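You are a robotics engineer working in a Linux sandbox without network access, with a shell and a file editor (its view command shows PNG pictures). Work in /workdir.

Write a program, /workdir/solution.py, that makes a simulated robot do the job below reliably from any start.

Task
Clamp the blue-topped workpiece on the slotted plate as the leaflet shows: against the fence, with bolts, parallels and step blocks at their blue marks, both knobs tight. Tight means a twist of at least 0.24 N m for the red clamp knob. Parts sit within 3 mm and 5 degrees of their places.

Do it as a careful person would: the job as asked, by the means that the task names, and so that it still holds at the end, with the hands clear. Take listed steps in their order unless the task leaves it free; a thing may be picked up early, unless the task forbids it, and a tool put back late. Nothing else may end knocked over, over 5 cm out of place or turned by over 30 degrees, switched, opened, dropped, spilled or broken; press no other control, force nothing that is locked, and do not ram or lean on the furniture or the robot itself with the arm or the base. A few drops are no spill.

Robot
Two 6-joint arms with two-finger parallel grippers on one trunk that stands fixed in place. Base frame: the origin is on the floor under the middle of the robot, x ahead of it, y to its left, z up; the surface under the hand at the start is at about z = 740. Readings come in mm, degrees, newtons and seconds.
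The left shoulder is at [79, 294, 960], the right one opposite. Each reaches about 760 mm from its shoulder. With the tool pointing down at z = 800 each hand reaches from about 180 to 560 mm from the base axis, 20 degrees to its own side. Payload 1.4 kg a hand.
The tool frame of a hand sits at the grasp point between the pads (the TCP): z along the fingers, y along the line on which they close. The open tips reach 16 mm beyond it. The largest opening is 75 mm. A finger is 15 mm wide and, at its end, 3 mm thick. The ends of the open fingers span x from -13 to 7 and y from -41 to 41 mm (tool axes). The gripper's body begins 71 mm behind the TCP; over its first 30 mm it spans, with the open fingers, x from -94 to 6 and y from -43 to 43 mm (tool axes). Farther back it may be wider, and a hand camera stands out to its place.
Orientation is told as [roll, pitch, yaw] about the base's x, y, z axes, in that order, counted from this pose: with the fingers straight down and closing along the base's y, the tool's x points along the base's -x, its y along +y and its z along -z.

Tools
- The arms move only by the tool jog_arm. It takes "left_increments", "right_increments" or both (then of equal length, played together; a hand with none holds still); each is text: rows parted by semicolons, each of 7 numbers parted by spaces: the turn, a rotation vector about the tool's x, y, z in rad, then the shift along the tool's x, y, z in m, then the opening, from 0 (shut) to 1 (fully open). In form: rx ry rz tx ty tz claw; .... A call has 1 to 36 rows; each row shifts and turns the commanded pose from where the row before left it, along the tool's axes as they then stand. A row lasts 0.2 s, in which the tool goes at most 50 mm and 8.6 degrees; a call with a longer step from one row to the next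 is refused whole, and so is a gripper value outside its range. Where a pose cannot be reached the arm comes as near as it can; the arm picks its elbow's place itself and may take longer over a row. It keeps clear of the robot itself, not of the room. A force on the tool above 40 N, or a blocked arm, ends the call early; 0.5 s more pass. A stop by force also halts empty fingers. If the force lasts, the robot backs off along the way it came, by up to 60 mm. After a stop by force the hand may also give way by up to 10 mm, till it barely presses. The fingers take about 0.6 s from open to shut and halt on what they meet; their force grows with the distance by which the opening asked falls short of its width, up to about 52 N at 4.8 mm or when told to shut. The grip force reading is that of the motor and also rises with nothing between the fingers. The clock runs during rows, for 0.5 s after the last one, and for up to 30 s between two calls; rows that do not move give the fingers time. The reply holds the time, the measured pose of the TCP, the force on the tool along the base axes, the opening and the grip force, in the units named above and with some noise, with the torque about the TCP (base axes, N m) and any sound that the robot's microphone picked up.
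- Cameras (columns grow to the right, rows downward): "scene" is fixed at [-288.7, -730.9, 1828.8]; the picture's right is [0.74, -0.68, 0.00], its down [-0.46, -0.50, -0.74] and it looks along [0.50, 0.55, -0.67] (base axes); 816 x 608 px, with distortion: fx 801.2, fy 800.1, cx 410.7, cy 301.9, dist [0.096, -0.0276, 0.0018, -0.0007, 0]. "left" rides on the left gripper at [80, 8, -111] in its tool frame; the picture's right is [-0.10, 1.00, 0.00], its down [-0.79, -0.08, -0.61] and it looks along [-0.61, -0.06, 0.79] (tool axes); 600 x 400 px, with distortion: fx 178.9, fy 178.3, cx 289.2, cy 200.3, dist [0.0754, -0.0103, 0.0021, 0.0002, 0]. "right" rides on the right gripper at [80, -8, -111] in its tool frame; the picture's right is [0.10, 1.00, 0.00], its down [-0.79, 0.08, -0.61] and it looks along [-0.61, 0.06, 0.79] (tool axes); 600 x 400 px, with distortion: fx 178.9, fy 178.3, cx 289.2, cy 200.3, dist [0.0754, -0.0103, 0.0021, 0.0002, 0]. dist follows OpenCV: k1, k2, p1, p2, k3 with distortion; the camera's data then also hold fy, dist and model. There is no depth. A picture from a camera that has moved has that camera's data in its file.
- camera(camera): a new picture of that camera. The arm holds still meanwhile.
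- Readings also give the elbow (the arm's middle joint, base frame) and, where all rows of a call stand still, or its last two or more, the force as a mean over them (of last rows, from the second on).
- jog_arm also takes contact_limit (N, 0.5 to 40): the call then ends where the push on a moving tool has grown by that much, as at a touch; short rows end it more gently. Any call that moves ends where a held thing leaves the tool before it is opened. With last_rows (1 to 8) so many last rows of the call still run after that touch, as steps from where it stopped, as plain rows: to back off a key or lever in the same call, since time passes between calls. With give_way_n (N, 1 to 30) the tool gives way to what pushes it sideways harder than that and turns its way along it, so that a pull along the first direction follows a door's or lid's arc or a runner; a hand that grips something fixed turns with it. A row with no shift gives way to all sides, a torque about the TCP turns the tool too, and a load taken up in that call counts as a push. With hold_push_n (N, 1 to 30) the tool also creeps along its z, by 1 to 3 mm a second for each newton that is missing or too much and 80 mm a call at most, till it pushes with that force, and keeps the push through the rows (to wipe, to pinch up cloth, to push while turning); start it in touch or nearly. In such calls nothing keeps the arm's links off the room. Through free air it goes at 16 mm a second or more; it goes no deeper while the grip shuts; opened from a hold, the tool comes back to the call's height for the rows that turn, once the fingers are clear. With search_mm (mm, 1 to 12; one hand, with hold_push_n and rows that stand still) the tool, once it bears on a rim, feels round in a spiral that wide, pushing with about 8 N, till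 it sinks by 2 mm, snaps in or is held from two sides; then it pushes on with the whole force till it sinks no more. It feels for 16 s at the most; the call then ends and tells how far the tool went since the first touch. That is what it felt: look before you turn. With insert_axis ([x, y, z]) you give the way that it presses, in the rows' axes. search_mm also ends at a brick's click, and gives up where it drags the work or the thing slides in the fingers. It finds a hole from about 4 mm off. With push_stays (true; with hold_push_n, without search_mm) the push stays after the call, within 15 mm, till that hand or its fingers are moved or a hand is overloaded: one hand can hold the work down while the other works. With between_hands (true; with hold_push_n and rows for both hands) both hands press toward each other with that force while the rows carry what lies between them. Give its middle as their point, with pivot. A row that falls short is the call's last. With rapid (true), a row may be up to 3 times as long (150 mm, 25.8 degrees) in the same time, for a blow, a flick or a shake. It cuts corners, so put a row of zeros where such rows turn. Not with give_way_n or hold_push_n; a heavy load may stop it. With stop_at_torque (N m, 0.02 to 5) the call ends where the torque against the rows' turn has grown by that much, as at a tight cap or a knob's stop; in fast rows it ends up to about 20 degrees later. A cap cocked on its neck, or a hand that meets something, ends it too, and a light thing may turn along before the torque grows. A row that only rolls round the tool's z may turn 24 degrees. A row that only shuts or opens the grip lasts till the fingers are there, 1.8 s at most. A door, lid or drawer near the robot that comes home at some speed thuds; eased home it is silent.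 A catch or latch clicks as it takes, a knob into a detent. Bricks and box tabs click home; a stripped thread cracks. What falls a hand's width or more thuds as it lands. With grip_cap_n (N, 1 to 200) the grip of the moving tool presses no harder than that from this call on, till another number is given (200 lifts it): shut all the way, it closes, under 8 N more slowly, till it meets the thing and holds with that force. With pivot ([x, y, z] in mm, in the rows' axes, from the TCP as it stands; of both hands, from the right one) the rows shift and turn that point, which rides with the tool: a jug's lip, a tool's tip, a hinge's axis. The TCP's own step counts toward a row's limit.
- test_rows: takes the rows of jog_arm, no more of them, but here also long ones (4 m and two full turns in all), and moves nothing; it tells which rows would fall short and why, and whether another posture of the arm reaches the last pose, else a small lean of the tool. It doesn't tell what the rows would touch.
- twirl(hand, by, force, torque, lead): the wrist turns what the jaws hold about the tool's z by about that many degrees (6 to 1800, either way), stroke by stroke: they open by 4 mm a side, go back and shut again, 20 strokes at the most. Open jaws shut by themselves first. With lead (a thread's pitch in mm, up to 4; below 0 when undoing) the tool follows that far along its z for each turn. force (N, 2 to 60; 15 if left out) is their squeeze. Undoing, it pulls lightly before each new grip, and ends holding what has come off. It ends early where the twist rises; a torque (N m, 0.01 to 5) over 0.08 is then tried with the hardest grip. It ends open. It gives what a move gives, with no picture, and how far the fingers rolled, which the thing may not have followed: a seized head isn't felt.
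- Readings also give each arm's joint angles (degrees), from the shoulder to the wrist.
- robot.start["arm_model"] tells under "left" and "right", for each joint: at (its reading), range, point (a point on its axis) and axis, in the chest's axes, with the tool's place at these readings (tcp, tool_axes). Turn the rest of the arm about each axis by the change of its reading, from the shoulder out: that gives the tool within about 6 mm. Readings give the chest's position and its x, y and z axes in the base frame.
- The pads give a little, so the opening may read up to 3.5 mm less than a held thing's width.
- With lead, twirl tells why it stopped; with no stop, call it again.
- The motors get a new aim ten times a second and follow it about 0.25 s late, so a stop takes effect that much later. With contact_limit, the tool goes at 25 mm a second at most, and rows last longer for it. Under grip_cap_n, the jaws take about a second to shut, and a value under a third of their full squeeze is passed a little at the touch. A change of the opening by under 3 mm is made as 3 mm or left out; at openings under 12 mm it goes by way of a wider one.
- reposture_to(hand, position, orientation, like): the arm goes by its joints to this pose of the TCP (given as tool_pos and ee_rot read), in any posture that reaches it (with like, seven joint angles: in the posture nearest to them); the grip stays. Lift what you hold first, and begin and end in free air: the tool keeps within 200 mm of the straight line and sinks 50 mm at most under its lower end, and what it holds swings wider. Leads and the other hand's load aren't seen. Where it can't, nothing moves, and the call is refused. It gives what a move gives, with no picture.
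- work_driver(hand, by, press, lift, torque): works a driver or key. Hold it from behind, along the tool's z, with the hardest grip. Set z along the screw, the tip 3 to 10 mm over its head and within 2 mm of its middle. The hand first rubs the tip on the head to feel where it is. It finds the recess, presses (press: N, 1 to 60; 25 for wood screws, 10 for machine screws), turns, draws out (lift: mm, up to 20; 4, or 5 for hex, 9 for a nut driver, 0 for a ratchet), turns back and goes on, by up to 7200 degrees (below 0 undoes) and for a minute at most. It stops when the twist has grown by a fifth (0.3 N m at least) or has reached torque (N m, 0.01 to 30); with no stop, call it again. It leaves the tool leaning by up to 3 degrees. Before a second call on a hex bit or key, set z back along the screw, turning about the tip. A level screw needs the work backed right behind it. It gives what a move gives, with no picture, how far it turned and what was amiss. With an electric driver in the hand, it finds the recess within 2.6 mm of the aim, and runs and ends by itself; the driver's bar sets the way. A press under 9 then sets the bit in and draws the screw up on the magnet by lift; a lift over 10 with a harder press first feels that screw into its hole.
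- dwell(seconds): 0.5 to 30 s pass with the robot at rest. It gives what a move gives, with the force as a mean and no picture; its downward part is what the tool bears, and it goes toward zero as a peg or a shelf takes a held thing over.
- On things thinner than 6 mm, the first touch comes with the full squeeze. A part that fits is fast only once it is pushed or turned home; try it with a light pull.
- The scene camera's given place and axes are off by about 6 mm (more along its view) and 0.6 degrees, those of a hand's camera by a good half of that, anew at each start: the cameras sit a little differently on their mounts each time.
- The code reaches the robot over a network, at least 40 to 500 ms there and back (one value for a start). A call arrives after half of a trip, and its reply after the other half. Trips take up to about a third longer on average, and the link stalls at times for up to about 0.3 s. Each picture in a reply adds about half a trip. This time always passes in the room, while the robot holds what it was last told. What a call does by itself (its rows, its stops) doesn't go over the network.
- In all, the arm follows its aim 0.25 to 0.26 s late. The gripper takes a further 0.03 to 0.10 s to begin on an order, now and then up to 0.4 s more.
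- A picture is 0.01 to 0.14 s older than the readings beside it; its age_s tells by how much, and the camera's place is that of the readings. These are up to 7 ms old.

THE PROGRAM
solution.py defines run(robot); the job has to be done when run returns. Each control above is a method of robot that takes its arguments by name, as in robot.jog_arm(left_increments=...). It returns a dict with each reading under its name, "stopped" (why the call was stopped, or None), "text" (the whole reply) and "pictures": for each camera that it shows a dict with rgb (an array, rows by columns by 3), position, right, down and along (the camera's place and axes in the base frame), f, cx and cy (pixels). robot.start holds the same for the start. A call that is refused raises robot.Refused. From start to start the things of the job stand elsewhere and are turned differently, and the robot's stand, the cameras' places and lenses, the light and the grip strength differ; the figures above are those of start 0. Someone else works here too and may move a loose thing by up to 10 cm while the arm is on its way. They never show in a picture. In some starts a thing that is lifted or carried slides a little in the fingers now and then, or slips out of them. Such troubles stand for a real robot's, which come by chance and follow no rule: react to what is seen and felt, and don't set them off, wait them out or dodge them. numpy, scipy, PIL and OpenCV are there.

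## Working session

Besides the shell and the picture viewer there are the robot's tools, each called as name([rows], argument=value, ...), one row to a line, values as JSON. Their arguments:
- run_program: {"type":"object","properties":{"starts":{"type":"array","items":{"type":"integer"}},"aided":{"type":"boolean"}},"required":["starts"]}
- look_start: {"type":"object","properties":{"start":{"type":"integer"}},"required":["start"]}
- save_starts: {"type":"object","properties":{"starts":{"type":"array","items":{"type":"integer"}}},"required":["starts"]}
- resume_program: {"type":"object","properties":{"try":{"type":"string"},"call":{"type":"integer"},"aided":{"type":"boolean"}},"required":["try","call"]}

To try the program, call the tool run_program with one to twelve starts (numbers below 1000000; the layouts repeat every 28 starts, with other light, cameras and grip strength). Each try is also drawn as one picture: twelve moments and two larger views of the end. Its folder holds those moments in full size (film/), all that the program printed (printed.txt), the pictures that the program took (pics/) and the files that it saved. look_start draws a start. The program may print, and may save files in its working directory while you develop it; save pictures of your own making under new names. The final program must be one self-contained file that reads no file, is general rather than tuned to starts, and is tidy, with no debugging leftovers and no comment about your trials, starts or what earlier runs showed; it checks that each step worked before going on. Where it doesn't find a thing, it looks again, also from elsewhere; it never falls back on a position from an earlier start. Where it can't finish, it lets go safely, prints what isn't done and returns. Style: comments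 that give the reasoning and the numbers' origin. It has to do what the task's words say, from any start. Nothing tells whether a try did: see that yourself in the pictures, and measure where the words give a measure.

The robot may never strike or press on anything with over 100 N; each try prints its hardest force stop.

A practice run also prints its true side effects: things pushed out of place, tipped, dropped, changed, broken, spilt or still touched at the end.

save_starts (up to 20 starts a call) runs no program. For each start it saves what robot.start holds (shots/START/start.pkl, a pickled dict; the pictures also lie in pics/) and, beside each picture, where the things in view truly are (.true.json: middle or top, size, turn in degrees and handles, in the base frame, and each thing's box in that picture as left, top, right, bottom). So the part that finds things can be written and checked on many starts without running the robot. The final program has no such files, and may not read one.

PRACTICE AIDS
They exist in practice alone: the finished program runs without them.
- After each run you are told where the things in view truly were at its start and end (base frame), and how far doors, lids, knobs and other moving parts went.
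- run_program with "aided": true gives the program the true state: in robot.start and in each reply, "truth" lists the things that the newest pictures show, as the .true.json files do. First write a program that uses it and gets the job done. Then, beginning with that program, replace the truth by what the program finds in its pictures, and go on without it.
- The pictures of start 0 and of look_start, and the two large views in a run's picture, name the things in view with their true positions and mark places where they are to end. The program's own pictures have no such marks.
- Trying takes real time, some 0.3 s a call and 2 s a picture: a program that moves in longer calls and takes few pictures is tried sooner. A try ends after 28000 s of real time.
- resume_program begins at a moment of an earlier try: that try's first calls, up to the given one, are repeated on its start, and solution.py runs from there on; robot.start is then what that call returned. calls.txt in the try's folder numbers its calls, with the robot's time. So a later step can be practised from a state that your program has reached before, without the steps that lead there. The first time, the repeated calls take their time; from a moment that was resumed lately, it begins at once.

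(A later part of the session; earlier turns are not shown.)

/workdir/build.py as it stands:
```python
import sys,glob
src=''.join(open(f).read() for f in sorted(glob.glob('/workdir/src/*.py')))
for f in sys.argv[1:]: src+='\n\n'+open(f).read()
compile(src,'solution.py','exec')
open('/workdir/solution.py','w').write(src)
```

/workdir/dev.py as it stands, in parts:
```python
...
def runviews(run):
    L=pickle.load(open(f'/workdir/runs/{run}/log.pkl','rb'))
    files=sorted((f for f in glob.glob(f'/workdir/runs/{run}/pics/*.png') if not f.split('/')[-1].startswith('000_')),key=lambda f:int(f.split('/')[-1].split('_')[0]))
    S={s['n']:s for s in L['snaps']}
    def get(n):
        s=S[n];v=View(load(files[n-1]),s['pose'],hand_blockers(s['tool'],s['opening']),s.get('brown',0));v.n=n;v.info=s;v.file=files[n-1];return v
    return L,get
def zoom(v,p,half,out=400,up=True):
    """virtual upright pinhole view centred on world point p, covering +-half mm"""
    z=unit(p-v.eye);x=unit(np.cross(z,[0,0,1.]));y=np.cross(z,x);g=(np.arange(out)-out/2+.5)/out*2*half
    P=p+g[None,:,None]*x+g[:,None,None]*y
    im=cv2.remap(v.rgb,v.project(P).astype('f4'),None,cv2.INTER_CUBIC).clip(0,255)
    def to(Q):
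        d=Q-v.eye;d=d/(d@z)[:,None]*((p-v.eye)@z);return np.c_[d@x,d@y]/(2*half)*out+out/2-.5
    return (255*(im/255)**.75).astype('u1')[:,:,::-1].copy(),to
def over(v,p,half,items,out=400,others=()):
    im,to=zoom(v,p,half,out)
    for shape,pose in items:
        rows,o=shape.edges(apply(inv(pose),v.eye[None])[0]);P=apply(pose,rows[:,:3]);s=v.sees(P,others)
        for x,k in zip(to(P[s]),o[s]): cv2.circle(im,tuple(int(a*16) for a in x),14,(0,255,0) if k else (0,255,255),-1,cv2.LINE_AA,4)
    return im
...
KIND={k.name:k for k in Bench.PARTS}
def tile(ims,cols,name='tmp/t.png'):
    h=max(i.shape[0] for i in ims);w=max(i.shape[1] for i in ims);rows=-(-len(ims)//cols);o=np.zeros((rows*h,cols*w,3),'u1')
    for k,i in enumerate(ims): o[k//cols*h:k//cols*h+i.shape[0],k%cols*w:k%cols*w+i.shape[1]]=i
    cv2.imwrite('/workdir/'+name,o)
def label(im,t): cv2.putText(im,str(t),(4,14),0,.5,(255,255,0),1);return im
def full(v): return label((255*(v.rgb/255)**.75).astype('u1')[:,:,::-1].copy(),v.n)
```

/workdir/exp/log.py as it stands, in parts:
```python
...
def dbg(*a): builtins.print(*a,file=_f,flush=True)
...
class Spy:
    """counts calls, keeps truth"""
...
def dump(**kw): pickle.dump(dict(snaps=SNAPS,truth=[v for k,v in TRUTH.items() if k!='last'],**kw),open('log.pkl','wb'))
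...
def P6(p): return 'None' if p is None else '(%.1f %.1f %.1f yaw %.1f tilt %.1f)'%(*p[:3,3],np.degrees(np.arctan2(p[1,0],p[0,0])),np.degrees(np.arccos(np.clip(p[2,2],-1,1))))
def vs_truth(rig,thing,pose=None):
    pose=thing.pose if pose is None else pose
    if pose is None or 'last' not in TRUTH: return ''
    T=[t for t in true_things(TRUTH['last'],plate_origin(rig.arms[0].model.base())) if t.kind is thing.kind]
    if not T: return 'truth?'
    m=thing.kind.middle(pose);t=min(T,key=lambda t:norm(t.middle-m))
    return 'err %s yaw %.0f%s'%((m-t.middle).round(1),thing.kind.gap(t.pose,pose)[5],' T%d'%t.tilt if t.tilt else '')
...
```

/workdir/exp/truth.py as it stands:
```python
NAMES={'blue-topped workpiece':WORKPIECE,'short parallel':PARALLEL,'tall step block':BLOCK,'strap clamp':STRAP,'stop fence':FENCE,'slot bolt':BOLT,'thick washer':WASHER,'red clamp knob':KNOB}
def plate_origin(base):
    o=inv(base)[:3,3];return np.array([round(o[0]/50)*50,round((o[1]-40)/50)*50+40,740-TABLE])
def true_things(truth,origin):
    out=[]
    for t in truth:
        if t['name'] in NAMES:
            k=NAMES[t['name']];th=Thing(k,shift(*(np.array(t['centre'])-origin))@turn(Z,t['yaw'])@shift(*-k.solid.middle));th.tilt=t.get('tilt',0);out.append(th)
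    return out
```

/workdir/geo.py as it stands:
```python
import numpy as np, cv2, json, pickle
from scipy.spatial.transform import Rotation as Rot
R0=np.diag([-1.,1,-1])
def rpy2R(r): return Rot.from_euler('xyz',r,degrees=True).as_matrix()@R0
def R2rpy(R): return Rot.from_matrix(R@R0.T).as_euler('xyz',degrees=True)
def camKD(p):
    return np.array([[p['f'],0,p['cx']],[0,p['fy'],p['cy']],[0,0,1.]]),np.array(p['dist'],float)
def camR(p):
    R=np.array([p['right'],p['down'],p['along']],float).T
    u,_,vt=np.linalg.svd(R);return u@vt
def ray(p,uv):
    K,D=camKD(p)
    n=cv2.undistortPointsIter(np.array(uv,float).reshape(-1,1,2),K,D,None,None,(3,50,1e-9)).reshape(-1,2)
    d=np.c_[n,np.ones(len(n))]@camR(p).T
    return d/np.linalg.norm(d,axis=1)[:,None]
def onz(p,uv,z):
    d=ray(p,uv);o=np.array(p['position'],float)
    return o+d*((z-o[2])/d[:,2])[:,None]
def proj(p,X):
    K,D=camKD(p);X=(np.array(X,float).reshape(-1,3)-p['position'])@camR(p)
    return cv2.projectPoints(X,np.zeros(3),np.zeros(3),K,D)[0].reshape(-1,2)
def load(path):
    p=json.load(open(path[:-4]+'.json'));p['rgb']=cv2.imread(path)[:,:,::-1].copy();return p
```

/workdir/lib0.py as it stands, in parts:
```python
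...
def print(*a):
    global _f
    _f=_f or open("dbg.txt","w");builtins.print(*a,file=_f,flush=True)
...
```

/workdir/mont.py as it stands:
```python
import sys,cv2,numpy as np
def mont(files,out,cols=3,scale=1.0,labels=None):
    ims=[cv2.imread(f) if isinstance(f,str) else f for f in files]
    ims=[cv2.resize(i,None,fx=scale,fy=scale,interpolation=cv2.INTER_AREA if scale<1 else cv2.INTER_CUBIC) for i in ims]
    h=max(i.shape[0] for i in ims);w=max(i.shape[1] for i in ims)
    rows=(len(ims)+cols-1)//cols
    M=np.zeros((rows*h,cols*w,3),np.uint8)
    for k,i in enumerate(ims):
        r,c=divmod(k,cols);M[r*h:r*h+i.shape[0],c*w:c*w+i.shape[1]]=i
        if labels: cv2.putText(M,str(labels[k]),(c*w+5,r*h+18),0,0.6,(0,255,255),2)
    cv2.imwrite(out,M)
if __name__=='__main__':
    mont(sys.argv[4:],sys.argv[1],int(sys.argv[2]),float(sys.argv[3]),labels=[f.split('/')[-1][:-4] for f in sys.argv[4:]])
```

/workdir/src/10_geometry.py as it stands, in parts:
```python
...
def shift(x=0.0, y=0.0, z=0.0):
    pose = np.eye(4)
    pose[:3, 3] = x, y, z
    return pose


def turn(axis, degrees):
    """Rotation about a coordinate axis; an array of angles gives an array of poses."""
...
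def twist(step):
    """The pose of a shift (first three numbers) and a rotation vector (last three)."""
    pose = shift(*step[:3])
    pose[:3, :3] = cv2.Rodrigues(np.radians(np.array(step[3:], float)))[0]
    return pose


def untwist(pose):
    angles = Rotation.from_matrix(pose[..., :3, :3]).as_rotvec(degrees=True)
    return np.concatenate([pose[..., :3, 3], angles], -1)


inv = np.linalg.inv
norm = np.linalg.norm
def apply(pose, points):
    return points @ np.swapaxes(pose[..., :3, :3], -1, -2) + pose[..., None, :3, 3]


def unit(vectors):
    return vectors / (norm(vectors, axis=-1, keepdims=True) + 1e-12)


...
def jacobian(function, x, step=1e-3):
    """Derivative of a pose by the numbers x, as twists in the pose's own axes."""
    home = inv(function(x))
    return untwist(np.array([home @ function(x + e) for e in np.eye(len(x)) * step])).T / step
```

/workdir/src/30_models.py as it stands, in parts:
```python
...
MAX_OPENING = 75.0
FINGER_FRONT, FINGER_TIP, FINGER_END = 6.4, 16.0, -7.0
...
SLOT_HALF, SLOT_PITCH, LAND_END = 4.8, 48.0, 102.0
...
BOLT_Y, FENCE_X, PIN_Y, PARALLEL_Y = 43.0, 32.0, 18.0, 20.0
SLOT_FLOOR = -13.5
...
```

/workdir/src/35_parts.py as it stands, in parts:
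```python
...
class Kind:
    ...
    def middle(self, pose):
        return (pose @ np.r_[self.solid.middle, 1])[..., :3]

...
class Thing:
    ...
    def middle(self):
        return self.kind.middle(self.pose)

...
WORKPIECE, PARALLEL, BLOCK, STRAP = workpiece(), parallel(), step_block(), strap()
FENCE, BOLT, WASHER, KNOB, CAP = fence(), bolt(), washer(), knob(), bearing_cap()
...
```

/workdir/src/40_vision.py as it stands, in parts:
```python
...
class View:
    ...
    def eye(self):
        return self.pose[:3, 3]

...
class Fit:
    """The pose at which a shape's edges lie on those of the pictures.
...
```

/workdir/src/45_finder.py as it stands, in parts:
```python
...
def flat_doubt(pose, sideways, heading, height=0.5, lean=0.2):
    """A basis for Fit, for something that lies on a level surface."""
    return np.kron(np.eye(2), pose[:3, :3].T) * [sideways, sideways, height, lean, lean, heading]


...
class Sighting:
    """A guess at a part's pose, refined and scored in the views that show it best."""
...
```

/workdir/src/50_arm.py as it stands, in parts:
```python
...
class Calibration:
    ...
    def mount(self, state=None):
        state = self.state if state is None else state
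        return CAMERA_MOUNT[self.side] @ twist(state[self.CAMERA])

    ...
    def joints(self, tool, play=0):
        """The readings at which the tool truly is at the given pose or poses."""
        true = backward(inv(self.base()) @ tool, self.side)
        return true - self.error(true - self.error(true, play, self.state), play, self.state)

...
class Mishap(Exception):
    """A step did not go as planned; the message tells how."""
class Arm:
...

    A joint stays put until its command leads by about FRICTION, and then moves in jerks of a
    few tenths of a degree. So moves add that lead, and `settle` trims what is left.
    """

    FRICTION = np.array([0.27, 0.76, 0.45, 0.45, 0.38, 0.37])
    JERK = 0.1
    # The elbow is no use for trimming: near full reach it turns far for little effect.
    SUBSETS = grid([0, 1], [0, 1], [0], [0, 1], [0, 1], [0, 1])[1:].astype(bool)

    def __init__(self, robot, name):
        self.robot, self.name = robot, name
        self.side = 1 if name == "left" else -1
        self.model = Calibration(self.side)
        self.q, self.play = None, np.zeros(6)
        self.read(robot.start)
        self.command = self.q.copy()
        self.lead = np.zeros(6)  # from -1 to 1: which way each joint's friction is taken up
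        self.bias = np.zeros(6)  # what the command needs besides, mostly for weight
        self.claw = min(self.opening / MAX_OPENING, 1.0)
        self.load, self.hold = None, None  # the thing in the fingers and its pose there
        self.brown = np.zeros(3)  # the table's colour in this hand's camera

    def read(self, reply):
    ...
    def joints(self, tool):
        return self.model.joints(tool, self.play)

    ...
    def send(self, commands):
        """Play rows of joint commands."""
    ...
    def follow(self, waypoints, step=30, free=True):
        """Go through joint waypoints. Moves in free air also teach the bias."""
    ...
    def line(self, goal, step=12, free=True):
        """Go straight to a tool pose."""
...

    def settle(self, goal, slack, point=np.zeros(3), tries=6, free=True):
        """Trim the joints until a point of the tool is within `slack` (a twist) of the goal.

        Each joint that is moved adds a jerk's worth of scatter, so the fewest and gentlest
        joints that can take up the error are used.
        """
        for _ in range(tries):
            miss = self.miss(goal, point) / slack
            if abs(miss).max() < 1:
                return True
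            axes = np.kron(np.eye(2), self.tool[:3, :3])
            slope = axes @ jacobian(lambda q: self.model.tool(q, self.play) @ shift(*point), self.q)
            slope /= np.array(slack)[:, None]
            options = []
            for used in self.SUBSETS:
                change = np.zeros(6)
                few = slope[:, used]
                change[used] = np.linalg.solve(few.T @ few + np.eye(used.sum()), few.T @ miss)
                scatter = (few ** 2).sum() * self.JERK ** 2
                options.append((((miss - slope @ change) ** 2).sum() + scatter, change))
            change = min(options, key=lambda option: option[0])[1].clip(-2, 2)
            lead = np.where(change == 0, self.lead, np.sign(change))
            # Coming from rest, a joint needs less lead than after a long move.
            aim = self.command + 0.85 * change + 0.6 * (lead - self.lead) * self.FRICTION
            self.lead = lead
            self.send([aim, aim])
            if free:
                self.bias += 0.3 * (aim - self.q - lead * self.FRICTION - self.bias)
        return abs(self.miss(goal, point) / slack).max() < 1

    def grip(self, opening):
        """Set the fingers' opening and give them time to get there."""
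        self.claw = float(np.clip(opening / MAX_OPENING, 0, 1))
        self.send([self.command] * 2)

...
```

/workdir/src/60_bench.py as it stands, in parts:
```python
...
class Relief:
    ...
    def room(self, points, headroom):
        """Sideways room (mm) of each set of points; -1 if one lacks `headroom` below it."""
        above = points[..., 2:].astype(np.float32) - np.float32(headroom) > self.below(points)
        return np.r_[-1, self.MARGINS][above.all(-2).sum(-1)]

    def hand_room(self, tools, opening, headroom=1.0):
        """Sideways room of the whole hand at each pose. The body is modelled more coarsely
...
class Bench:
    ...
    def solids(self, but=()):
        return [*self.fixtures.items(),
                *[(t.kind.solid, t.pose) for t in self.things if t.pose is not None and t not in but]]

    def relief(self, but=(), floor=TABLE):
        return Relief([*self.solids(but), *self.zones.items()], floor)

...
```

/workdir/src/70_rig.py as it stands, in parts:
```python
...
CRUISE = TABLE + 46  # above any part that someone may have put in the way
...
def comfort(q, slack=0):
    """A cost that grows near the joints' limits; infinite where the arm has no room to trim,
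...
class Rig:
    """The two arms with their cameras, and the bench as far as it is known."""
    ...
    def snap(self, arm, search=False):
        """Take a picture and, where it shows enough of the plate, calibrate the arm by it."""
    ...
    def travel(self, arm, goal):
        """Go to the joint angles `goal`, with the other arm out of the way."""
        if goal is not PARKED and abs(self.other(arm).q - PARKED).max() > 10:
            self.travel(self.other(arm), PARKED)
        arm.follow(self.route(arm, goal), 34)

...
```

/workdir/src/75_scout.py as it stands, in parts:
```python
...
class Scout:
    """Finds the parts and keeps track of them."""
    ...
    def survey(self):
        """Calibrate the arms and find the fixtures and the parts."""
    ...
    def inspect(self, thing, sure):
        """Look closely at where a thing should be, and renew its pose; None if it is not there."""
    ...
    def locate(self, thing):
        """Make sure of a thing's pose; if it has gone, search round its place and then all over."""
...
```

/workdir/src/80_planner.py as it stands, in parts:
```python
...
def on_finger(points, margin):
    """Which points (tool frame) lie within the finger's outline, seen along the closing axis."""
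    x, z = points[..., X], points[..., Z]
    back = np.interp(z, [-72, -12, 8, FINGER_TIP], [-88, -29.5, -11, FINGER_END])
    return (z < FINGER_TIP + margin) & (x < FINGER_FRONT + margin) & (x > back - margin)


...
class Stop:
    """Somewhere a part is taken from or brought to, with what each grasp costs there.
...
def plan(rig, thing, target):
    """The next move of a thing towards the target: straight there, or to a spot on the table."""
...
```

```bash
cd /workdir && export OMP_NUM_THREADS=1 && python - <<'E'
def sub(f,a,b):
    s=open(f).read();assert a in s,(f,a);open(f,'w').write(s.replace(a,b))
s=open('src/50_arm.py').read()
i=s.index('    def settle(self');j=s.index('    def grip(self')
s=s[:i]+'''    def slope(self, point, q):
        """Shift of a point of the tool, and turn, for a degree of each joint; in the columns."""
        axes = np.kron(np.eye(2), self.model.tool(q)[:3, :3])
        return axes @ jacobian(lambda x: self.model.tool(x) @ shift(*point), q)

    def settle(self, goal, slack, point, axis=None, free=True):
        """Trim the joints until a point of the tool is within `slack` (a twist) of the goal.

        Each joint that is moved adds a jerk's worth of scatter, so the fewest and gentlest
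        joints that can take up the error are used. With `axis`, the goal need only lie on the
        arc that `swing` will follow. Returns whether it was there already.
        """
        slope, across = self.slope(point, self.q), np.diag(1 / np.array(slack))
        if axis is not None:
            arc = slope[:, self.SWINGS[axis]]
            across = across @ (np.eye(6) - np.outer(arc, np.eye(6)[axis]) / arc[axis])
        slope = across @ slope
        for trims in range(7):
            miss = across @ self.miss(goal, point)
            if abs(miss).max() < 1:
                return trims == 0
            options = []
            for used in self.SUBSETS:
                change = np.zeros(6)
                few = slope[:, used]
                change[used] = np.linalg.solve(few.T @ few + np.eye(used.sum()), few.T @ miss)
                scatter = (few ** 2).sum() * self.JERK ** 2
                options.append((((miss - slope @ change) ** 2).sum() + scatter, change))
            change = min(options, key=lambda option: option[0])[1].clip(-2, 2).round(3)
            lead = np.where(change == 0, self.lead, np.sign(change))
            # Coming from rest, a joint needs less lead than after a long move.
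            aim = self.command + 0.85 * change + 0.6 * (lead - self.lead) * self.FRICTION
            self.lead = lead
            self.send([aim, aim])
            if free:
                self.bias += 0.3 * (aim - self.q - lead * self.FRICTION - self.bias)
        return False

    def swing(self, point, axis, distance):
        """Move a point of the tool along a world axis by turning one joint alone.

        The way is a little aslant, but the other joints stay stuck, so no jerk leads off it.
        """
        joint = self.SWINGS[axis]
        change = distance / self.slope(point, self.q)[axis, joint]
        self.lead[joint] = np.sign(change)
        aim = self.command.copy()
        aim[joint] = (self.q + self.bias + self.lead * self.FRICTION)[joint] + change
        self.send([*np.linspace(self.command, aim, int(abs(distance) / 2) + 3)[1:], aim])

'''+s[j:]
s=s.replace('''[0, 1], [0, 1], [0, 1])[1:].astype(bool)
''','''[0, 1], [0, 1], [0, 1])[1:].astype(bool)
    SWINGS = {Y: 0, Z: 1}  # the joint that moves a hand over the plate most nearly along an axis
''')
open('src/50_arm.py','w').write(s)
E
cat > src/85_handler.py <<'E'


# ---------------------------------------------------------------- handling parts

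def raised(pose, height):
    return shift(z=height) @ pose


class Handler:
    """Takes parts up and sets them down, and checks each move in the hand's camera."""

    PAD_MIDDLE = np.array([0, 0, 8.0])
    SEEN = 0.45  # the share of its outline that a part shows at least where it truly is
    # Where a part catches on a rim, it is tried at these offsets (mm) along and across the
    # camera's line of sight; along it, the picture tells least.
    OFFSETS = [(0, 0), (0, 0), (1, 0), (-1, 0), (0, 0.8), (0, -0.8), (2, 0), (-2, 0)]

    def __init__(self, rig, scout):
        self.rig, self.scout, self.bench = rig, scout, rig.bench

    def track(self, thing, arm, sideways=2.0):
        """Renew a thing's pose from where the hand is; Mishap if it has gone."""
        view, kind = self.rig.snap(arm), thing.kind
        sighting = Sighting([view], kind, thing.pose, flat_doubt(thing.pose, sideways, 2),
                            self.bench.solids([thing]))
        if sighting.fit.support < self.SEEN:
            raise Mishap(f"a {kind.name} is not where it was expected")
        thing.pose = sighting.pose

    def fit_load(self, arm, view, spread):
        """Fit the load in a picture; `spread` is how it may have moved between the pads."""
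        pad = shift(*self.PAD_MIDDLE)
        basis = jacobian(lambda x: pad @ twist(x * spread) @ inv(pad) @ arm.hold, np.zeros(6))
        return Fit([view], arm.load.kind.solid, arm.tool @ arm.hold, basis, self.bench.solids())

    def see_load(self, arm, fresh=False):
        """Check how the load sits in the fingers; returns whether it has slid.

        One picture tells little about depth, so a hold that still fits is left as it is.
        """
        view, kind = self.rig.snap(arm), arm.load.kind
        fit = self.fit_load(arm, view, [0.7, 0.4, 0.5, 1, 1, 1.5])
        loose = self.fit_load(arm, view, [4, 0.5, 4, 1.5, 6, 4])
        if loose.support > fit.support + 0.06:
            fit = loose
        if fit.support < self.SEEN:
            raise Mishap(f"a {kind.name} does not sit in the fingers as it should")
        gap = untwist(inv(arm.tool @ arm.hold) @ fit.pose)
        slid = gap @ fit.information @ gap > 25
        if fresh or slid:
            arm.hold = inv(arm.tool) @ fit.pose
        return slid

    def headroom(self, arm, tool, relief):
        """How far the hand and its load must rise from `tool` to clear all that lies round."""
        heights = np.arange(20, 90, 5)
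        tools = np.array([raised(tool, height) for height in heights])
        clear = self.rig.room(arm, relief, tools, 8) >= 8
        reach = np.isfinite(comfort(arm.joints(tools), 2))
        return heights[reach & clear].min(initial=heights[reach].max(initial=35))

    def opening_for(self, thing, tool):
        """The opening that leaves the fingers most room, inside and outside."""
        skin = apply(inv(tool) @ thing.pose, thing.kind.skin)
        width = 2 * abs(skin[on_finger(skin, 1), Y]).max(initial=0)
        openings = np.minimum(width + np.array([6, 8, 10, 13, 16]), MAX_OPENING)
        outside = self.bench.relief([thing]).hand_room(np.repeat(tool[None], 5, 0), openings, 0.3)
        return openings[np.minimum(outside + 1, (openings - width) / 2).argmax()]

    def pick(self, thing, move):
        arm, kind = move.arm, thing.kind
        grasp = inv(thing.pose) @ move.start @ inv(move.hold)  # the tool's pose in the part's frame
        tool = thing.pose @ grasp
        arm.grip(self.opening_for(thing, tool))
        height = self.headroom(arm, tool, self.bench.relief(floor=CRUISE))
        self.rig.travel(arm, arm.joints(raised(tool, height)))
        self.track(thing, arm)
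        # The last look is taken with the fingertips just above the part.
        tip = apply(tool, np.array([[0, 0, FINGER_TIP]]))[0, Z]
        above = np.clip(apply(thing.pose, kind.solid.corners)[:, Z].max() + 6 - tip, 10, height)
        arm.line(raised(thing.pose @ grasp, above), 8)
        self.track(thing, arm)
        tool = thing.pose @ grasp
        sideways = np.clip((arm.opening - move.width) / 6, 0.7, 1.3)
        arm.settle(raised(tool, above), [sideways, sideways, 3, 1.5, 1.5, 1.5], self.PAD_MIDDLE)
        arm.line(raised(tool, 1), 5, free=False)
        arm.settle(tool, [1.2, 1.2, 0.7, 1.5, 1.5, 1.5], self.PAD_MIDDLE, free=False)
        if abs(arm.miss(tool, self.PAD_MIDDLE)[Z]) > 2.5:
            raise Mishap(f"the fingers did not get down round a {kind.name}")
        # Closing squares the part to the pads and centres it; along them it stays where it was.
        slip = untwist(inv(arm.tool) @ tool) * [1, 0, 1, 0, 1, 0]
        arm.grip(0)
        if not -4.5 < arm.opening - move.width < 2.5:
            raise Mishap(f"the fingers missed a {kind.name}")
        arm.load, arm.hold, arm.width = thing, twist(slip) @ move.hold, arm.opening
        thing.pose = None
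        self.see_load(arm, fresh=True)
        self.lift(arm)

    def lift(self, arm):
        """Go straight up until the hand and its load are clear."""
        height = self.headroom(arm, arm.tool, self.bench.relief(floor=CRUISE))
        arm.line(raised(arm.tool, height), 7, free=False)

    def carry(self, arm, pose):
        """Bring the load to a clear height over a pose."""
        for _ in range(3):
            tool = pose @ inv(arm.hold)
            if np.isinf(comfort(arm.joints(tool), 2)):
                raise Mishap(f"the {arm.name} arm cannot bring a {arm.load.kind.name} there")
            self.rig.travel(arm, arm.joints(raised(tool, self.headroom(arm, tool, self.bench.relief()))))
            if not self.see_load(arm):
                break
        if self.bench.relief().hand_room((pose @ inv(arm.hold))[None], arm.opening + 6, -0.5) < 0:
            raise Mishap(f"a {arm.load.kind.name} has slid too far in the fingers")

    def approach(self, arm, pose, axis, sense, depth, slack=0.4, gap=3.0):
        """Line the load up `gap` short of a pose, then swing it on to `depth` beyond.

        It comes along a world axis in the given sense. Returns how far beyond it has got.
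        """
        point, tool = arm.hold[:3, 3], pose @ inv(arm.hold)
        q, joint = arm.joints(tool), arm.SWINGS[axis]
        q[joint] -= sense * gap / arm.slope(point, q)[axis, joint]
        arm.line(arm.model.tool(q, arm.play), 6, free=axis == Z)
        for _ in range(4):
            self.see_load(arm)
            point, tool = arm.hold[:3, 3], pose @ inv(arm.hold)
            if arm.settle(tool, [slack, slack, 1.5, 1, 1, 1], point, axis, free=axis == Z):
                break
        arm.swing(point, axis, arm.miss(tool, point)[axis] + sense * depth)
        return -sense * arm.miss(tool, point)[axis]

    def insert(self, arm, mouth):
        """Lower the load into its hole or onto its bolt, which it meets at the pose `mouth`."""
        sight = unit(arm.tool @ arm.model.mount()[:, 2] * [1, 1, 0, 0])[:3]
        for along_sight, across in self.OFFSETS:
            offset = along_sight * sight + across * np.cross([0, 0, 1], sight)
            if self.approach(arm, shift(*offset) @ mouth, Z, -1, 7) > 3.2:
                return
        raise Mishap(f"a {arm.load.kind.name} would not go in")

    def lower(self, arm, pose):
        """Press the load lightly down to a pose, and check that it has got there."""
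        tool = pose @ inv(arm.hold)
        arm.line(raised(tool, -2), 4, free=False)
        if arm.miss(tool, arm.hold[:3, 3])[Z] < -2:
            raise Mishap(f"a {arm.load.kind.name} does not go all the way down")

    def put(self, arm, pose, slack=0.6):
        """Stand the load on a flat support."""
        self.carry(arm, pose)
        if self.approach(arm, pose, Z, -1, 2.5, slack) < -2:
            raise Mishap(f"a {arm.load.kind.name} met something before it was down")

    def release(self, arm, pose):
        """Let go of the load, which then rests at about `pose`, and see where it is."""
        thing, now = arm.load, arm.tool @ arm.hold
        thing.pose = shift(*(now - pose)[:2, 3]) @ pose
        arm.load = None
        arm.grip(self.opening_for(thing, arm.tool))
        self.lift(arm)
        self.track(thing, arm, 1.5)

    def fetch(self, thing, target):
        """Take a thing in a grasp that suits the stop that `target()` makes; returns the move."""
        for _ in range(6):
            self.scout.locate(thing)
            stop = target()
            move = plan(self.rig, thing, stop)
            self.pick(thing, move)
            if move.target is stop:
                return move
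            self.put(move.arm, move.end, 1.5)
            self.release(move.arm, move.end)
        raise Mishap(f"a {thing.kind.name} could not be brought into a fit grasp")
E
cat > src/90_job.py <<'E'


# ---------------------------------------------------------------- the job

def lengthwise(x, y, z, end=1):
    """A pose on the plate with the part's x along the slots, pointing to the plate's `end`."""
    return shift(x, y, z) @ turn(Z, 90 * end)


class Job:
    """The leaflet's steps. Heights follow from the parts' sizes, places from the blue marks."""

    POCKET_Y = -118.0

    def __init__(self, robot):
        self.rig = Rig(robot)
        self.bench, self.scout = self.rig.bench, Scout(self.rig)
        self.handler = Handler(self.rig, self.scout)
        self.placed = {}  # (kind, end of the plate) -> thing

    def fetch(self, thing, pose, **wishes):
        """Take a thing up for a pose; returns the arm and the pose's equal that suits the grasp."""
        kind = thing.kind
        move = self.handler.fetch(thing, lambda: Stop(self.rig, kind, pose @ kind.symmetry,
                                                      self.bench.relief([thing]), **wishes))
        return move.arm, move.end

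    def stand(self, thing, goal):
        arm, pose = self.fetch(thing, goal, tilt=30)
        self.handler.put(arm, pose)
        self.handler.release(arm, pose)

    def slide_in(self, thing, goal):
        """Stand a bolt in the end pocket and slide it along the slot."""
        handler = self.handler
        way = np.linspace(self.POCKET_Y - goal[Y, 3], 0, 5)[:-1]
        arm, pose = self.fetch(thing, goal, moves=[shift(y=y) for y in way], tilt=30)
        mouth = shift(y=-LAND_END - 11 - goal[Y, 3]) @ pose
        handler.put(arm, shift(y=-3) @ mouth)
        for aside in (0, 0, 0.7, -0.7, 1.4, -1.4):
            if handler.approach(arm, raised(shift(aside) @ mouth, -0.5), Y, 1, 8, 0.3, 2.5) > 4:
                break
        else:
            raise Mishap("a bolt would not enter the slot")
        tool = pose @ inv(arm.hold)
        arm.line(tool, 6, free=False)
        handler.see_load(arm)
        arm.settle(pose @ inv(arm.hold), [1.5, 0.6, 2, 1.5, 1.5, 3], arm.hold[:3, 3], free=False)
        handler.release(arm, pose)

    def plug_in(self, thing, goal):
        """Set the fence's pins into their holes."""
        arm, pose = self.fetch(thing, goal, tilt=30)
        self.handler.carry(arm, raised(pose, 10))
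        self.handler.insert(arm, raised(pose, 10))
        self.handler.lower(arm, pose)
        self.handler.release(arm, pose)

    def thread_on(self, thing, goal):
        """Lower a strap or a washer over a bolt."""
        bolt = self.placed[BOLT, np.sign(goal[Y, 3])]
        self.scout.inspect(bolt, 0)
        tip = apply(bolt.pose, np.array([[0, 0, 78]]))[0]
        aside = (tip - goal[:3, 3]) * [1, thing.kind is WASHER, 0]
        rise = tip[Z] - goal[Z, 3]
        drop = 4 if thing.kind is WASHER else 0
        arm, pose = self.fetch(thing, raised(shift(*aside) @ goal, drop), tilt=25)
        pose = raised(pose, -drop)
        self.handler.carry(arm, raised(pose, rise))
        self.handler.insert(arm, raised(pose, rise))
        self.handler.lower(arm, raised(pose, drop))
        self.handler.release(arm, pose)

    def steps(self):
        yield from ((BOLT, end, lengthwise(0, end * BOLT_Y, SLOT_FLOOR), self.slide_in) for end in (1, -1))
        yield FENCE, 0, lengthwise(FENCE_X, 0, -10), self.plug_in
        for end in (-1, 1):
            yield PARALLEL, end, lengthwise(-11.7, end * PARALLEL_Y, 0), self.stand
        yield WORKPIECE, 0, lengthwise(-1.2, 0, 16), self.stand
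        for end in (-1, 1):
            yield BLOCK, end, lengthwise(0, end * 78.2, 0, end), self.stand
        for end in (-1, 1):
            y = self.placed[BLOCK, end].pose[Y, 3] - end * 23.5
            yield STRAP, end, lengthwise(0, y, 36, end), self.thread_on
        for end in (-1, 1):
            yield WASHER, end, lengthwise(0, end * BOLT_Y, 46), self.thread_on

    def do(self, kind, end, goal, skill):
        free = [t for t in self.bench.things if t.kind is kind and t not in self.placed.values()]
        thing = min(free, key=lambda t: np.inf if t.pose is None else norm(t.middle - goal[:3, 3]))
        skill(thing, goal)
        self.placed[kind, end] = thing

    def run(self):
        self.scout.survey()
        for step in self.steps():
            self.do(*step)


def run(robot):
    Job(robot).run()
E
cat >> exp/log.py <<'E'
LOGQ=[]
def _wrap(cls,name,after,before=None):
    f=getattr(cls,name)
    def g(self,*a,**k):
        if before: before(self,*a,**k)
        r=f(self,*a,**k);after(self,r,*a,**k);return r
    setattr(cls,name,g)
_wrap(Arm,'send',lambda s,r,*a,**k:LOGQ.append((NOW[0],s.side,*s.command,*s.q,*s.reply[s.name+'_force'],*s.reply[s.name+'_wrist_torque'],s.opening,s.reply[s.name+'_gripper_force'])))
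_c0=[0]
def _b(s,*a,**k): _c0[0]=CALLS[0]
_wrap(Arm,'settle',lambda s,r,goal,slack,point,*a,**k:dbg('     settle',CALLS[0]-_c0[0],s.miss(goal,point),a),_b)
_wrap(Arm,'grip',lambda s,r,o:dbg('     grip %.1f -> %.1f'%(o,s.opening)))
def _tb(s,t,*a): s._p=t.pose
_wrap(Handler,'track',lambda s,r,t,*a:dbg('   track',t.kind.name,P6(t.pose),'moved',t.kind.gap(s._p,t.pose).round(1),vs_truth(s.rig,t)),_tb)
_S=Sighting.__init__
def _Sw(self,views,*a,**k):
    _S(self,views,*a,**k)
    if len(views)==1 and sys._getframe(1).f_code.co_name=='track': dbg('     sight c=%.2f s=%.2f n=%d'%(self.contrast,self.fit.support,self.fit.count))
import sys
Sighting.__init__=_Sw
_wrap(Handler,'fit_load',lambda s,f,arm,v,sp:(lambda g:dbg('     load s=%.2f n=%d'%(f.support,f.count),untwist(inv(arm.tool)@f.pose@inv(arm.hold)).round(1),'d2=%.0f'%(g@f.information@g)))(untwist(inv(arm.tool@arm.hold)@f.pose)))
_wrap(Handler,'see_load',lambda s,r,arm,**k:dbg('   see_load','SLID' if r else '',P6(arm.tool@arm.hold),vs_truth(s.rig,arm.load,arm.tool@arm.hold)))
_wrap(Handler,'approach',lambda s,r,arm,pose,*a,**k:dbg('  approach ->%.1f'%r,P6(arm.tool@arm.hold),'F',arm.reply[arm.name+'_force']))
_wrap(Handler,'lower',lambda s,r,arm,pose:dbg('  lower',P6(arm.tool@arm.hold)))
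def _pk(s,t,m):
    tl=m.start@inv(m.hold);dbg(' pick',t.kind.name,m.arm.name,'cost %.1f w %.0f'%(m.cost,m.width),'tilt %.0f'%np.degrees(np.arccos(-tl[2,2])),'q',m.arm.joints(tl).round(),'hold',untwist(m.hold).round(),'to',P6(m.end))
_wrap(Handler,'pick',lambda *a:None,_pk)
_wrap(Job,'do',lambda s,r,kind,end,*a:dbg('DONE',kind.name,end,P6(s.placed[kind,end].pose),'call',CALLS[0],'t=%.0f cpu %.0f'%(NOW[0],_time.process_time())),lambda s,kind,end,*a:dbg('STEP',kind.name,end))
def run(robot):
    job=Job(Spy(robot))
    try: job.run()
    except Exception: dbg(traceback.format_exc());print(traceback.format_exc()[-300:])
    finally: dump(q=np.array(LOGQ))
E
sed -i 's/self.load, self.hold = None, None  # the thing in the fingers and its pose there/self.load, self.hold = None, None  # the thing in the fingers and its pose there\n        self.width = 0.0  # the opening at which it was gripped/' src/50_arm.py
python build.py exp/truth.py exp/log.py
```

```text
(no output)
```

run_program(starts=[7,0], aided=true)

```text
start 7: the program ran to its end; ended at 106 s after 63 calls; force stops 0; side effects: none; picture: runs/019_start7/film.png
truly, at the start (base frame, mm): stop fence middle [455.0, -243.0, 767.0], turned 92.0 degrees; blue-topped workpiece middle [246.0, 243.0, 750.0], turned 174.0 degrees; slot bolt middle [510.0, -238.0, 787.0], turned -90.0 degrees; short parallel middle [317.0, 170.0, 748.0], turned -45.0 degrees; tall step block middle [584.0, 229.0, 762.0], turned -43.0 degrees; strap clamp middle [341.0, 316.0, 745.0], turned 37.0 degrees; thick washer middle [360.0, -238.0, 759.0], turned -90.0 degrees; slot bolt middle [510.0, -306.0, 787.0], turned -90.0 degrees; short parallel middle [350.0, 257.0, 748.0], turned -91.0 degrees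; tall step block middle [579.0, 296.0, 762.0], turned 6.0 degrees; strap clamp middle [500.0, 218.0, 745.0], turned 113.0 degrees; thick washer middle [360.0, -306.0, 759.0], turned -90.0 degrees; red clamp knob middle [254.0, -113.0, 750.0], turned 171.0 degrees; red clamp knob middle [268.0, -348.0, 750.0], turned 118.0 degrees; clamping kit board middle [400.0, -272.0, 752.0], turned -90.0 degrees; bearing cap middle [330.0, -405.0, 746.0], turned 0.0 degrees
truly, at the end (base frame, mm): stop fence middle [455.0, -243.0, 767.0], turned 92.0 degrees; blue-topped workpiece middle [246.0, 243.0, 750.0], turned 174.0 degrees; slot bolt middle [510.0, -238.0, 787.0], turned -90.0 degrees; short parallel middle [317.0, 170.0, 748.0], turned -45.0 degrees; tall step block middle [584.0, 229.0, 762.0], turned -43.0 degrees; strap clamp middle [341.0, 316.0, 745.0], turned 37.0 degrees; thick washer middle [360.0, -238.0, 759.0], turned -90.0 degrees; slot bolt middle [510.0, -306.0, 787.0], turned -90.0 degrees; short parallel middle [350.0, 257.0, 748.0], turned -91.0 degrees; tall step block middle [579.0, 296.0, 762.0], turned 6.0 degrees; strap clamp middle [500.0, 218.0, 745.0], turned 113.0 degrees; thick washer middle [360.0, -306.0, 759.0], turned -90.0 degrees; red clamp knob middle [254.0, -113.0, 750.0], turned 171.0 degrees; red clamp knob middle [268.0, -348.0, 750.0], turned 118.0 degrees; clamping kit board middle [400.0, -272.0, 752.0], turned -90.0 degrees; bearing cap middle [425.0, -405.0, 746.0], turned 0.0 degrees
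self.track(thing, arm)
    ~~~~~~~~~~^^^^^^^^^^^^
  File "solution.py", line 2177, in g
    r=f(self,*a,**k);after(self,r,*a,**k);return r
  File "solution.py", line 1855, in track
    raise Mishap(f"a {kind.name} is not where it was expected")
<run_path>.Mishap: a bolt is not where it was expected

start 0: the program ran to its end; ended at 134 s after 65 calls; force stops 0; side effects: none; picture: runs/019_start0/film.png
truly, at the start (base frame, mm): stop fence middle [513.0, -128.0, 759.0], turned -157.0 degrees; blue-topped workpiece middle [262.0, 321.0, 750.0], turned 96.0 degrees; slot bolt middle [532.0, -226.0, 787.0], turned -93.0 degrees; short parallel middle [271.0, 242.0, 748.0], turned 72.0 degrees; tall step block middle [543.0, 124.0, 762.0], turned 83.0 degrees; strap clamp middle [409.0, 266.0, 745.0], turned -82.0 degrees; thick washer middle [382.0, -218.0, 759.0], turned -93.0 degrees; slot bolt middle [529.0, -294.0, 787.0], turned -93.0 degrees; short parallel middle [352.0, 281.0, 748.0], turned -173.0 degrees; tall step block middle [645.0, 345.0, 762.0], turned -131.0 degrees; strap clamp middle [538.0, 216.0, 745.0], turned -94.0 degrees; thick washer middle [379.0, -286.0, 759.0], turned -93.0 degrees; red clamp knob middle [253.0, -9.0, 750.0], turned -31.0 degrees; red clamp knob middle [317.0, -272.0, 758.0], turned 178.0 degrees; short gib strip middle [273.0, -486.0, 751.0], turned 0.0 degrees; long gib strip middle [323.0, -498.0, 751.0], turned 0.0 degrees
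truly, at the end (base frame, mm): stop fence middle [513.0, -128.0, 759.0], turned -157.0 degrees; blue-topped workpiece middle [262.0, 321.0, 750.0], turned 96.0 degrees; slot bolt middle [532.0, -226.0, 787.0], turned -93.0 degrees; short parallel middle [271.0, 242.0, 748.0], turned 72.0 degrees; tall step block middle [543.0, 124.0, 762.0], turned 83.0 degrees; strap clamp middle [409.0, 266.0, 745.0], turned -82.0 degrees; thick washer middle [382.0, -218.0, 759.0], turned -93.0 degrees; slot bolt middle [529.0, -294.0, 787.0], turned -93.0 degrees; short parallel middle [352.0, 281.0, 748.0], turned -173.0 degrees; tall step block middle [645.0, 345.0, 762.0], turned -131.0 degrees; strap clamp middle [538.0, 216.0, 745.0], turned -94.0 degrees; thick washer middle [379.0, -286.0, 759.0], turned -93.0 degrees; red clamp knob middle [253.0, -9.0, 750.0], turned -31.0 degrees; red clamp knob middle [317.0, -272.0, 758.0], turned 178.0 degrees; clamping kit board middle [421.0, -254.0, 752.0], turned -93.0 degrees; bearing cap middle [425.0, -355.0, 746.0], turned 0.0 degrees
self.track(thing, arm)
    ~~~~~~~~~~^^^^^^^^^^^^
  File "solution.py", line 2177, in g
    r=f(self,*a,**k);after(self,r,*a,**k);return r
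  File "solution.py", line 1855, in track
    raise Mishap(f"a {kind.name} is not where it was expected")
<run_path>.Mishap: a bolt is not where it was expected
```

```bash
cd /workdir && for s in 7 0; do sed -n '/STEP/,/Traceback/p' runs/019_start$s/dbg.txt | cut -c1-200; done; cat > sv.py <<'E'
# usage: sv.py run half what n...   what: kind name (zoom on the nearest known thing/load), overlays all known things
from dev import *
run,half,what=sys.argv[1],float(sys.argv[2]),sys.argv[3]
L,get=runviews(run);ims=[]
for n in map(int,sys.argv[4:]):
    v=get(n);s=v.info;items=[(KIND[k].solid,p) for k,p in s['things'] if p is not None]
    if s['load']: items.append((KIND[s['load']].solid,s['tool']@s['hold']))
    c=[KIND[k].middle(p) for k,p in s['things'] if p is not None and k.startswith(what)]
    if what=='load': p=KIND[s['load']].middle(s['tool']@s['hold'])
    elif what=='tcp': p=s['tool'][:3,3]
    elif ',' in what: p=np.array(eval(what),float)
    else: p=min(c,key=lambda m:norm(m-s['tool'][:3,3]))
    if half==0: ims.append(full(v));continue
    ims+=[label(zoom(v,p,half,380)[0],n),over(v,p,half,items,380,items)]
tile(ims,4 if half else 3)
E
```

```text
STEP bolt 1
    snap 27 r t=96 plate n=0 s=0.00 UNLOCKED
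    snap 28 r t=101 plate n=552 s=0.86 [-0.3 -0.3  0.7 -0.1 -0.   0. ]
   sightings bolt [27, 28] 0.92+0.51 [ 110. -227.   17.] | 0.36+0.32 [ 123. -268.  -17.] | 0.38+0.28 [ 138. -211.  -15.] | 0.22+0.10 [ 102. -253.  -14.]
   sightings strap [27, 28] 0.19+0.21 [ 120. -222.  -12.] | 0.13+0.14 [ 108. -259.  -18.] | 0.07+0.19 [ 103. -212.   12.]
   sightings step block [27, 28] 0.22+0.12 [ 117. -224.    0.]
  inspect bolt (109.7 -227.2 -22.0 yaw 90.0 tilt 0.6) err [-0.1  0.5  0.2] yaw 0 cpu 24
 pick bolt right cost 1.5 w 8 tilt 8 q [  9.  52.  72.  50.  84. -35.] hold [   4.    0.   40.  -66. -160.    4.] to (0.0 43.0 -13.5 yaw 90.0 tilt 0.0)
     grip 23.7 -> 24.3
    snap 29 r t=106 plate n=1076 s=0.86 [ 0.  -0.5 -0.2 -0.  -0.1  0.1]
     sight c=0.99 s=0.36 n=96
Traceback (most recent call last):
STEP bolt 1
    snap 27 r t=119 plate n=0 s=0.00 UNLOCKED
    snap 28 r t=125 plate n=62 s=0.90 UNLOCKED
   sightings bolt [27, 28] 0.94+0.55 [ 132. -265.   18.] | 0.41+0.26 [ 135. -300.  -15.] | 0.38+0.27 [ 163. -257.  -12.] | 0.13+0.11 [ 111. -249.  -17.]
   sightings strap [27, 28] 0.17+0.24 [ 135. -256.   13.]
   sightings step block [27, 28] 0.22+0.16 [ 135. -258.   -0.]
  inspect bolt (131.9 -265.0 -21.4 yaw 86.9 tilt 0.3) err [0.1 1.  0.8] yaw -0 cpu 24
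 pick bolt right cost 1.7 w 8 tilt 15 q [  8.  53.  72.  45.  80. -34.] hold [   5.    0.   38.  -64. -153.    8.] to (0.0 43.0 -13.5 yaw 90.0 tilt 0.0)
     grip 23.7 -> 24.3
    snap 29 r t=132 plate n=1059 s=0.82 [-0.6 -1.4  0.7 -0.1 -0.1  0. ]
     sight c=0.90 s=0.46 n=94
   track bolt (131.7 -264.7 -21.6 yaw 87.3 tilt 0.3) moved [ 0.3  0.3 -0.1 -0.   0.   0.4] err [-0.1  1.3  0.6] yaw 0
    snap 30 r t=134 plate n=1062 s=0.82 [-0.1 -0.7 -0.3 -0.  -0.  -0. ]
     sight c=0.89 s=0.40 n=94
Traceback (most recent call last):
```

```bash
cd /workdir && export OMP_NUM_THREADS=1 && python sv.py 019_start0 50 bolt 27 28 29 30
```

```text
(no output)
```

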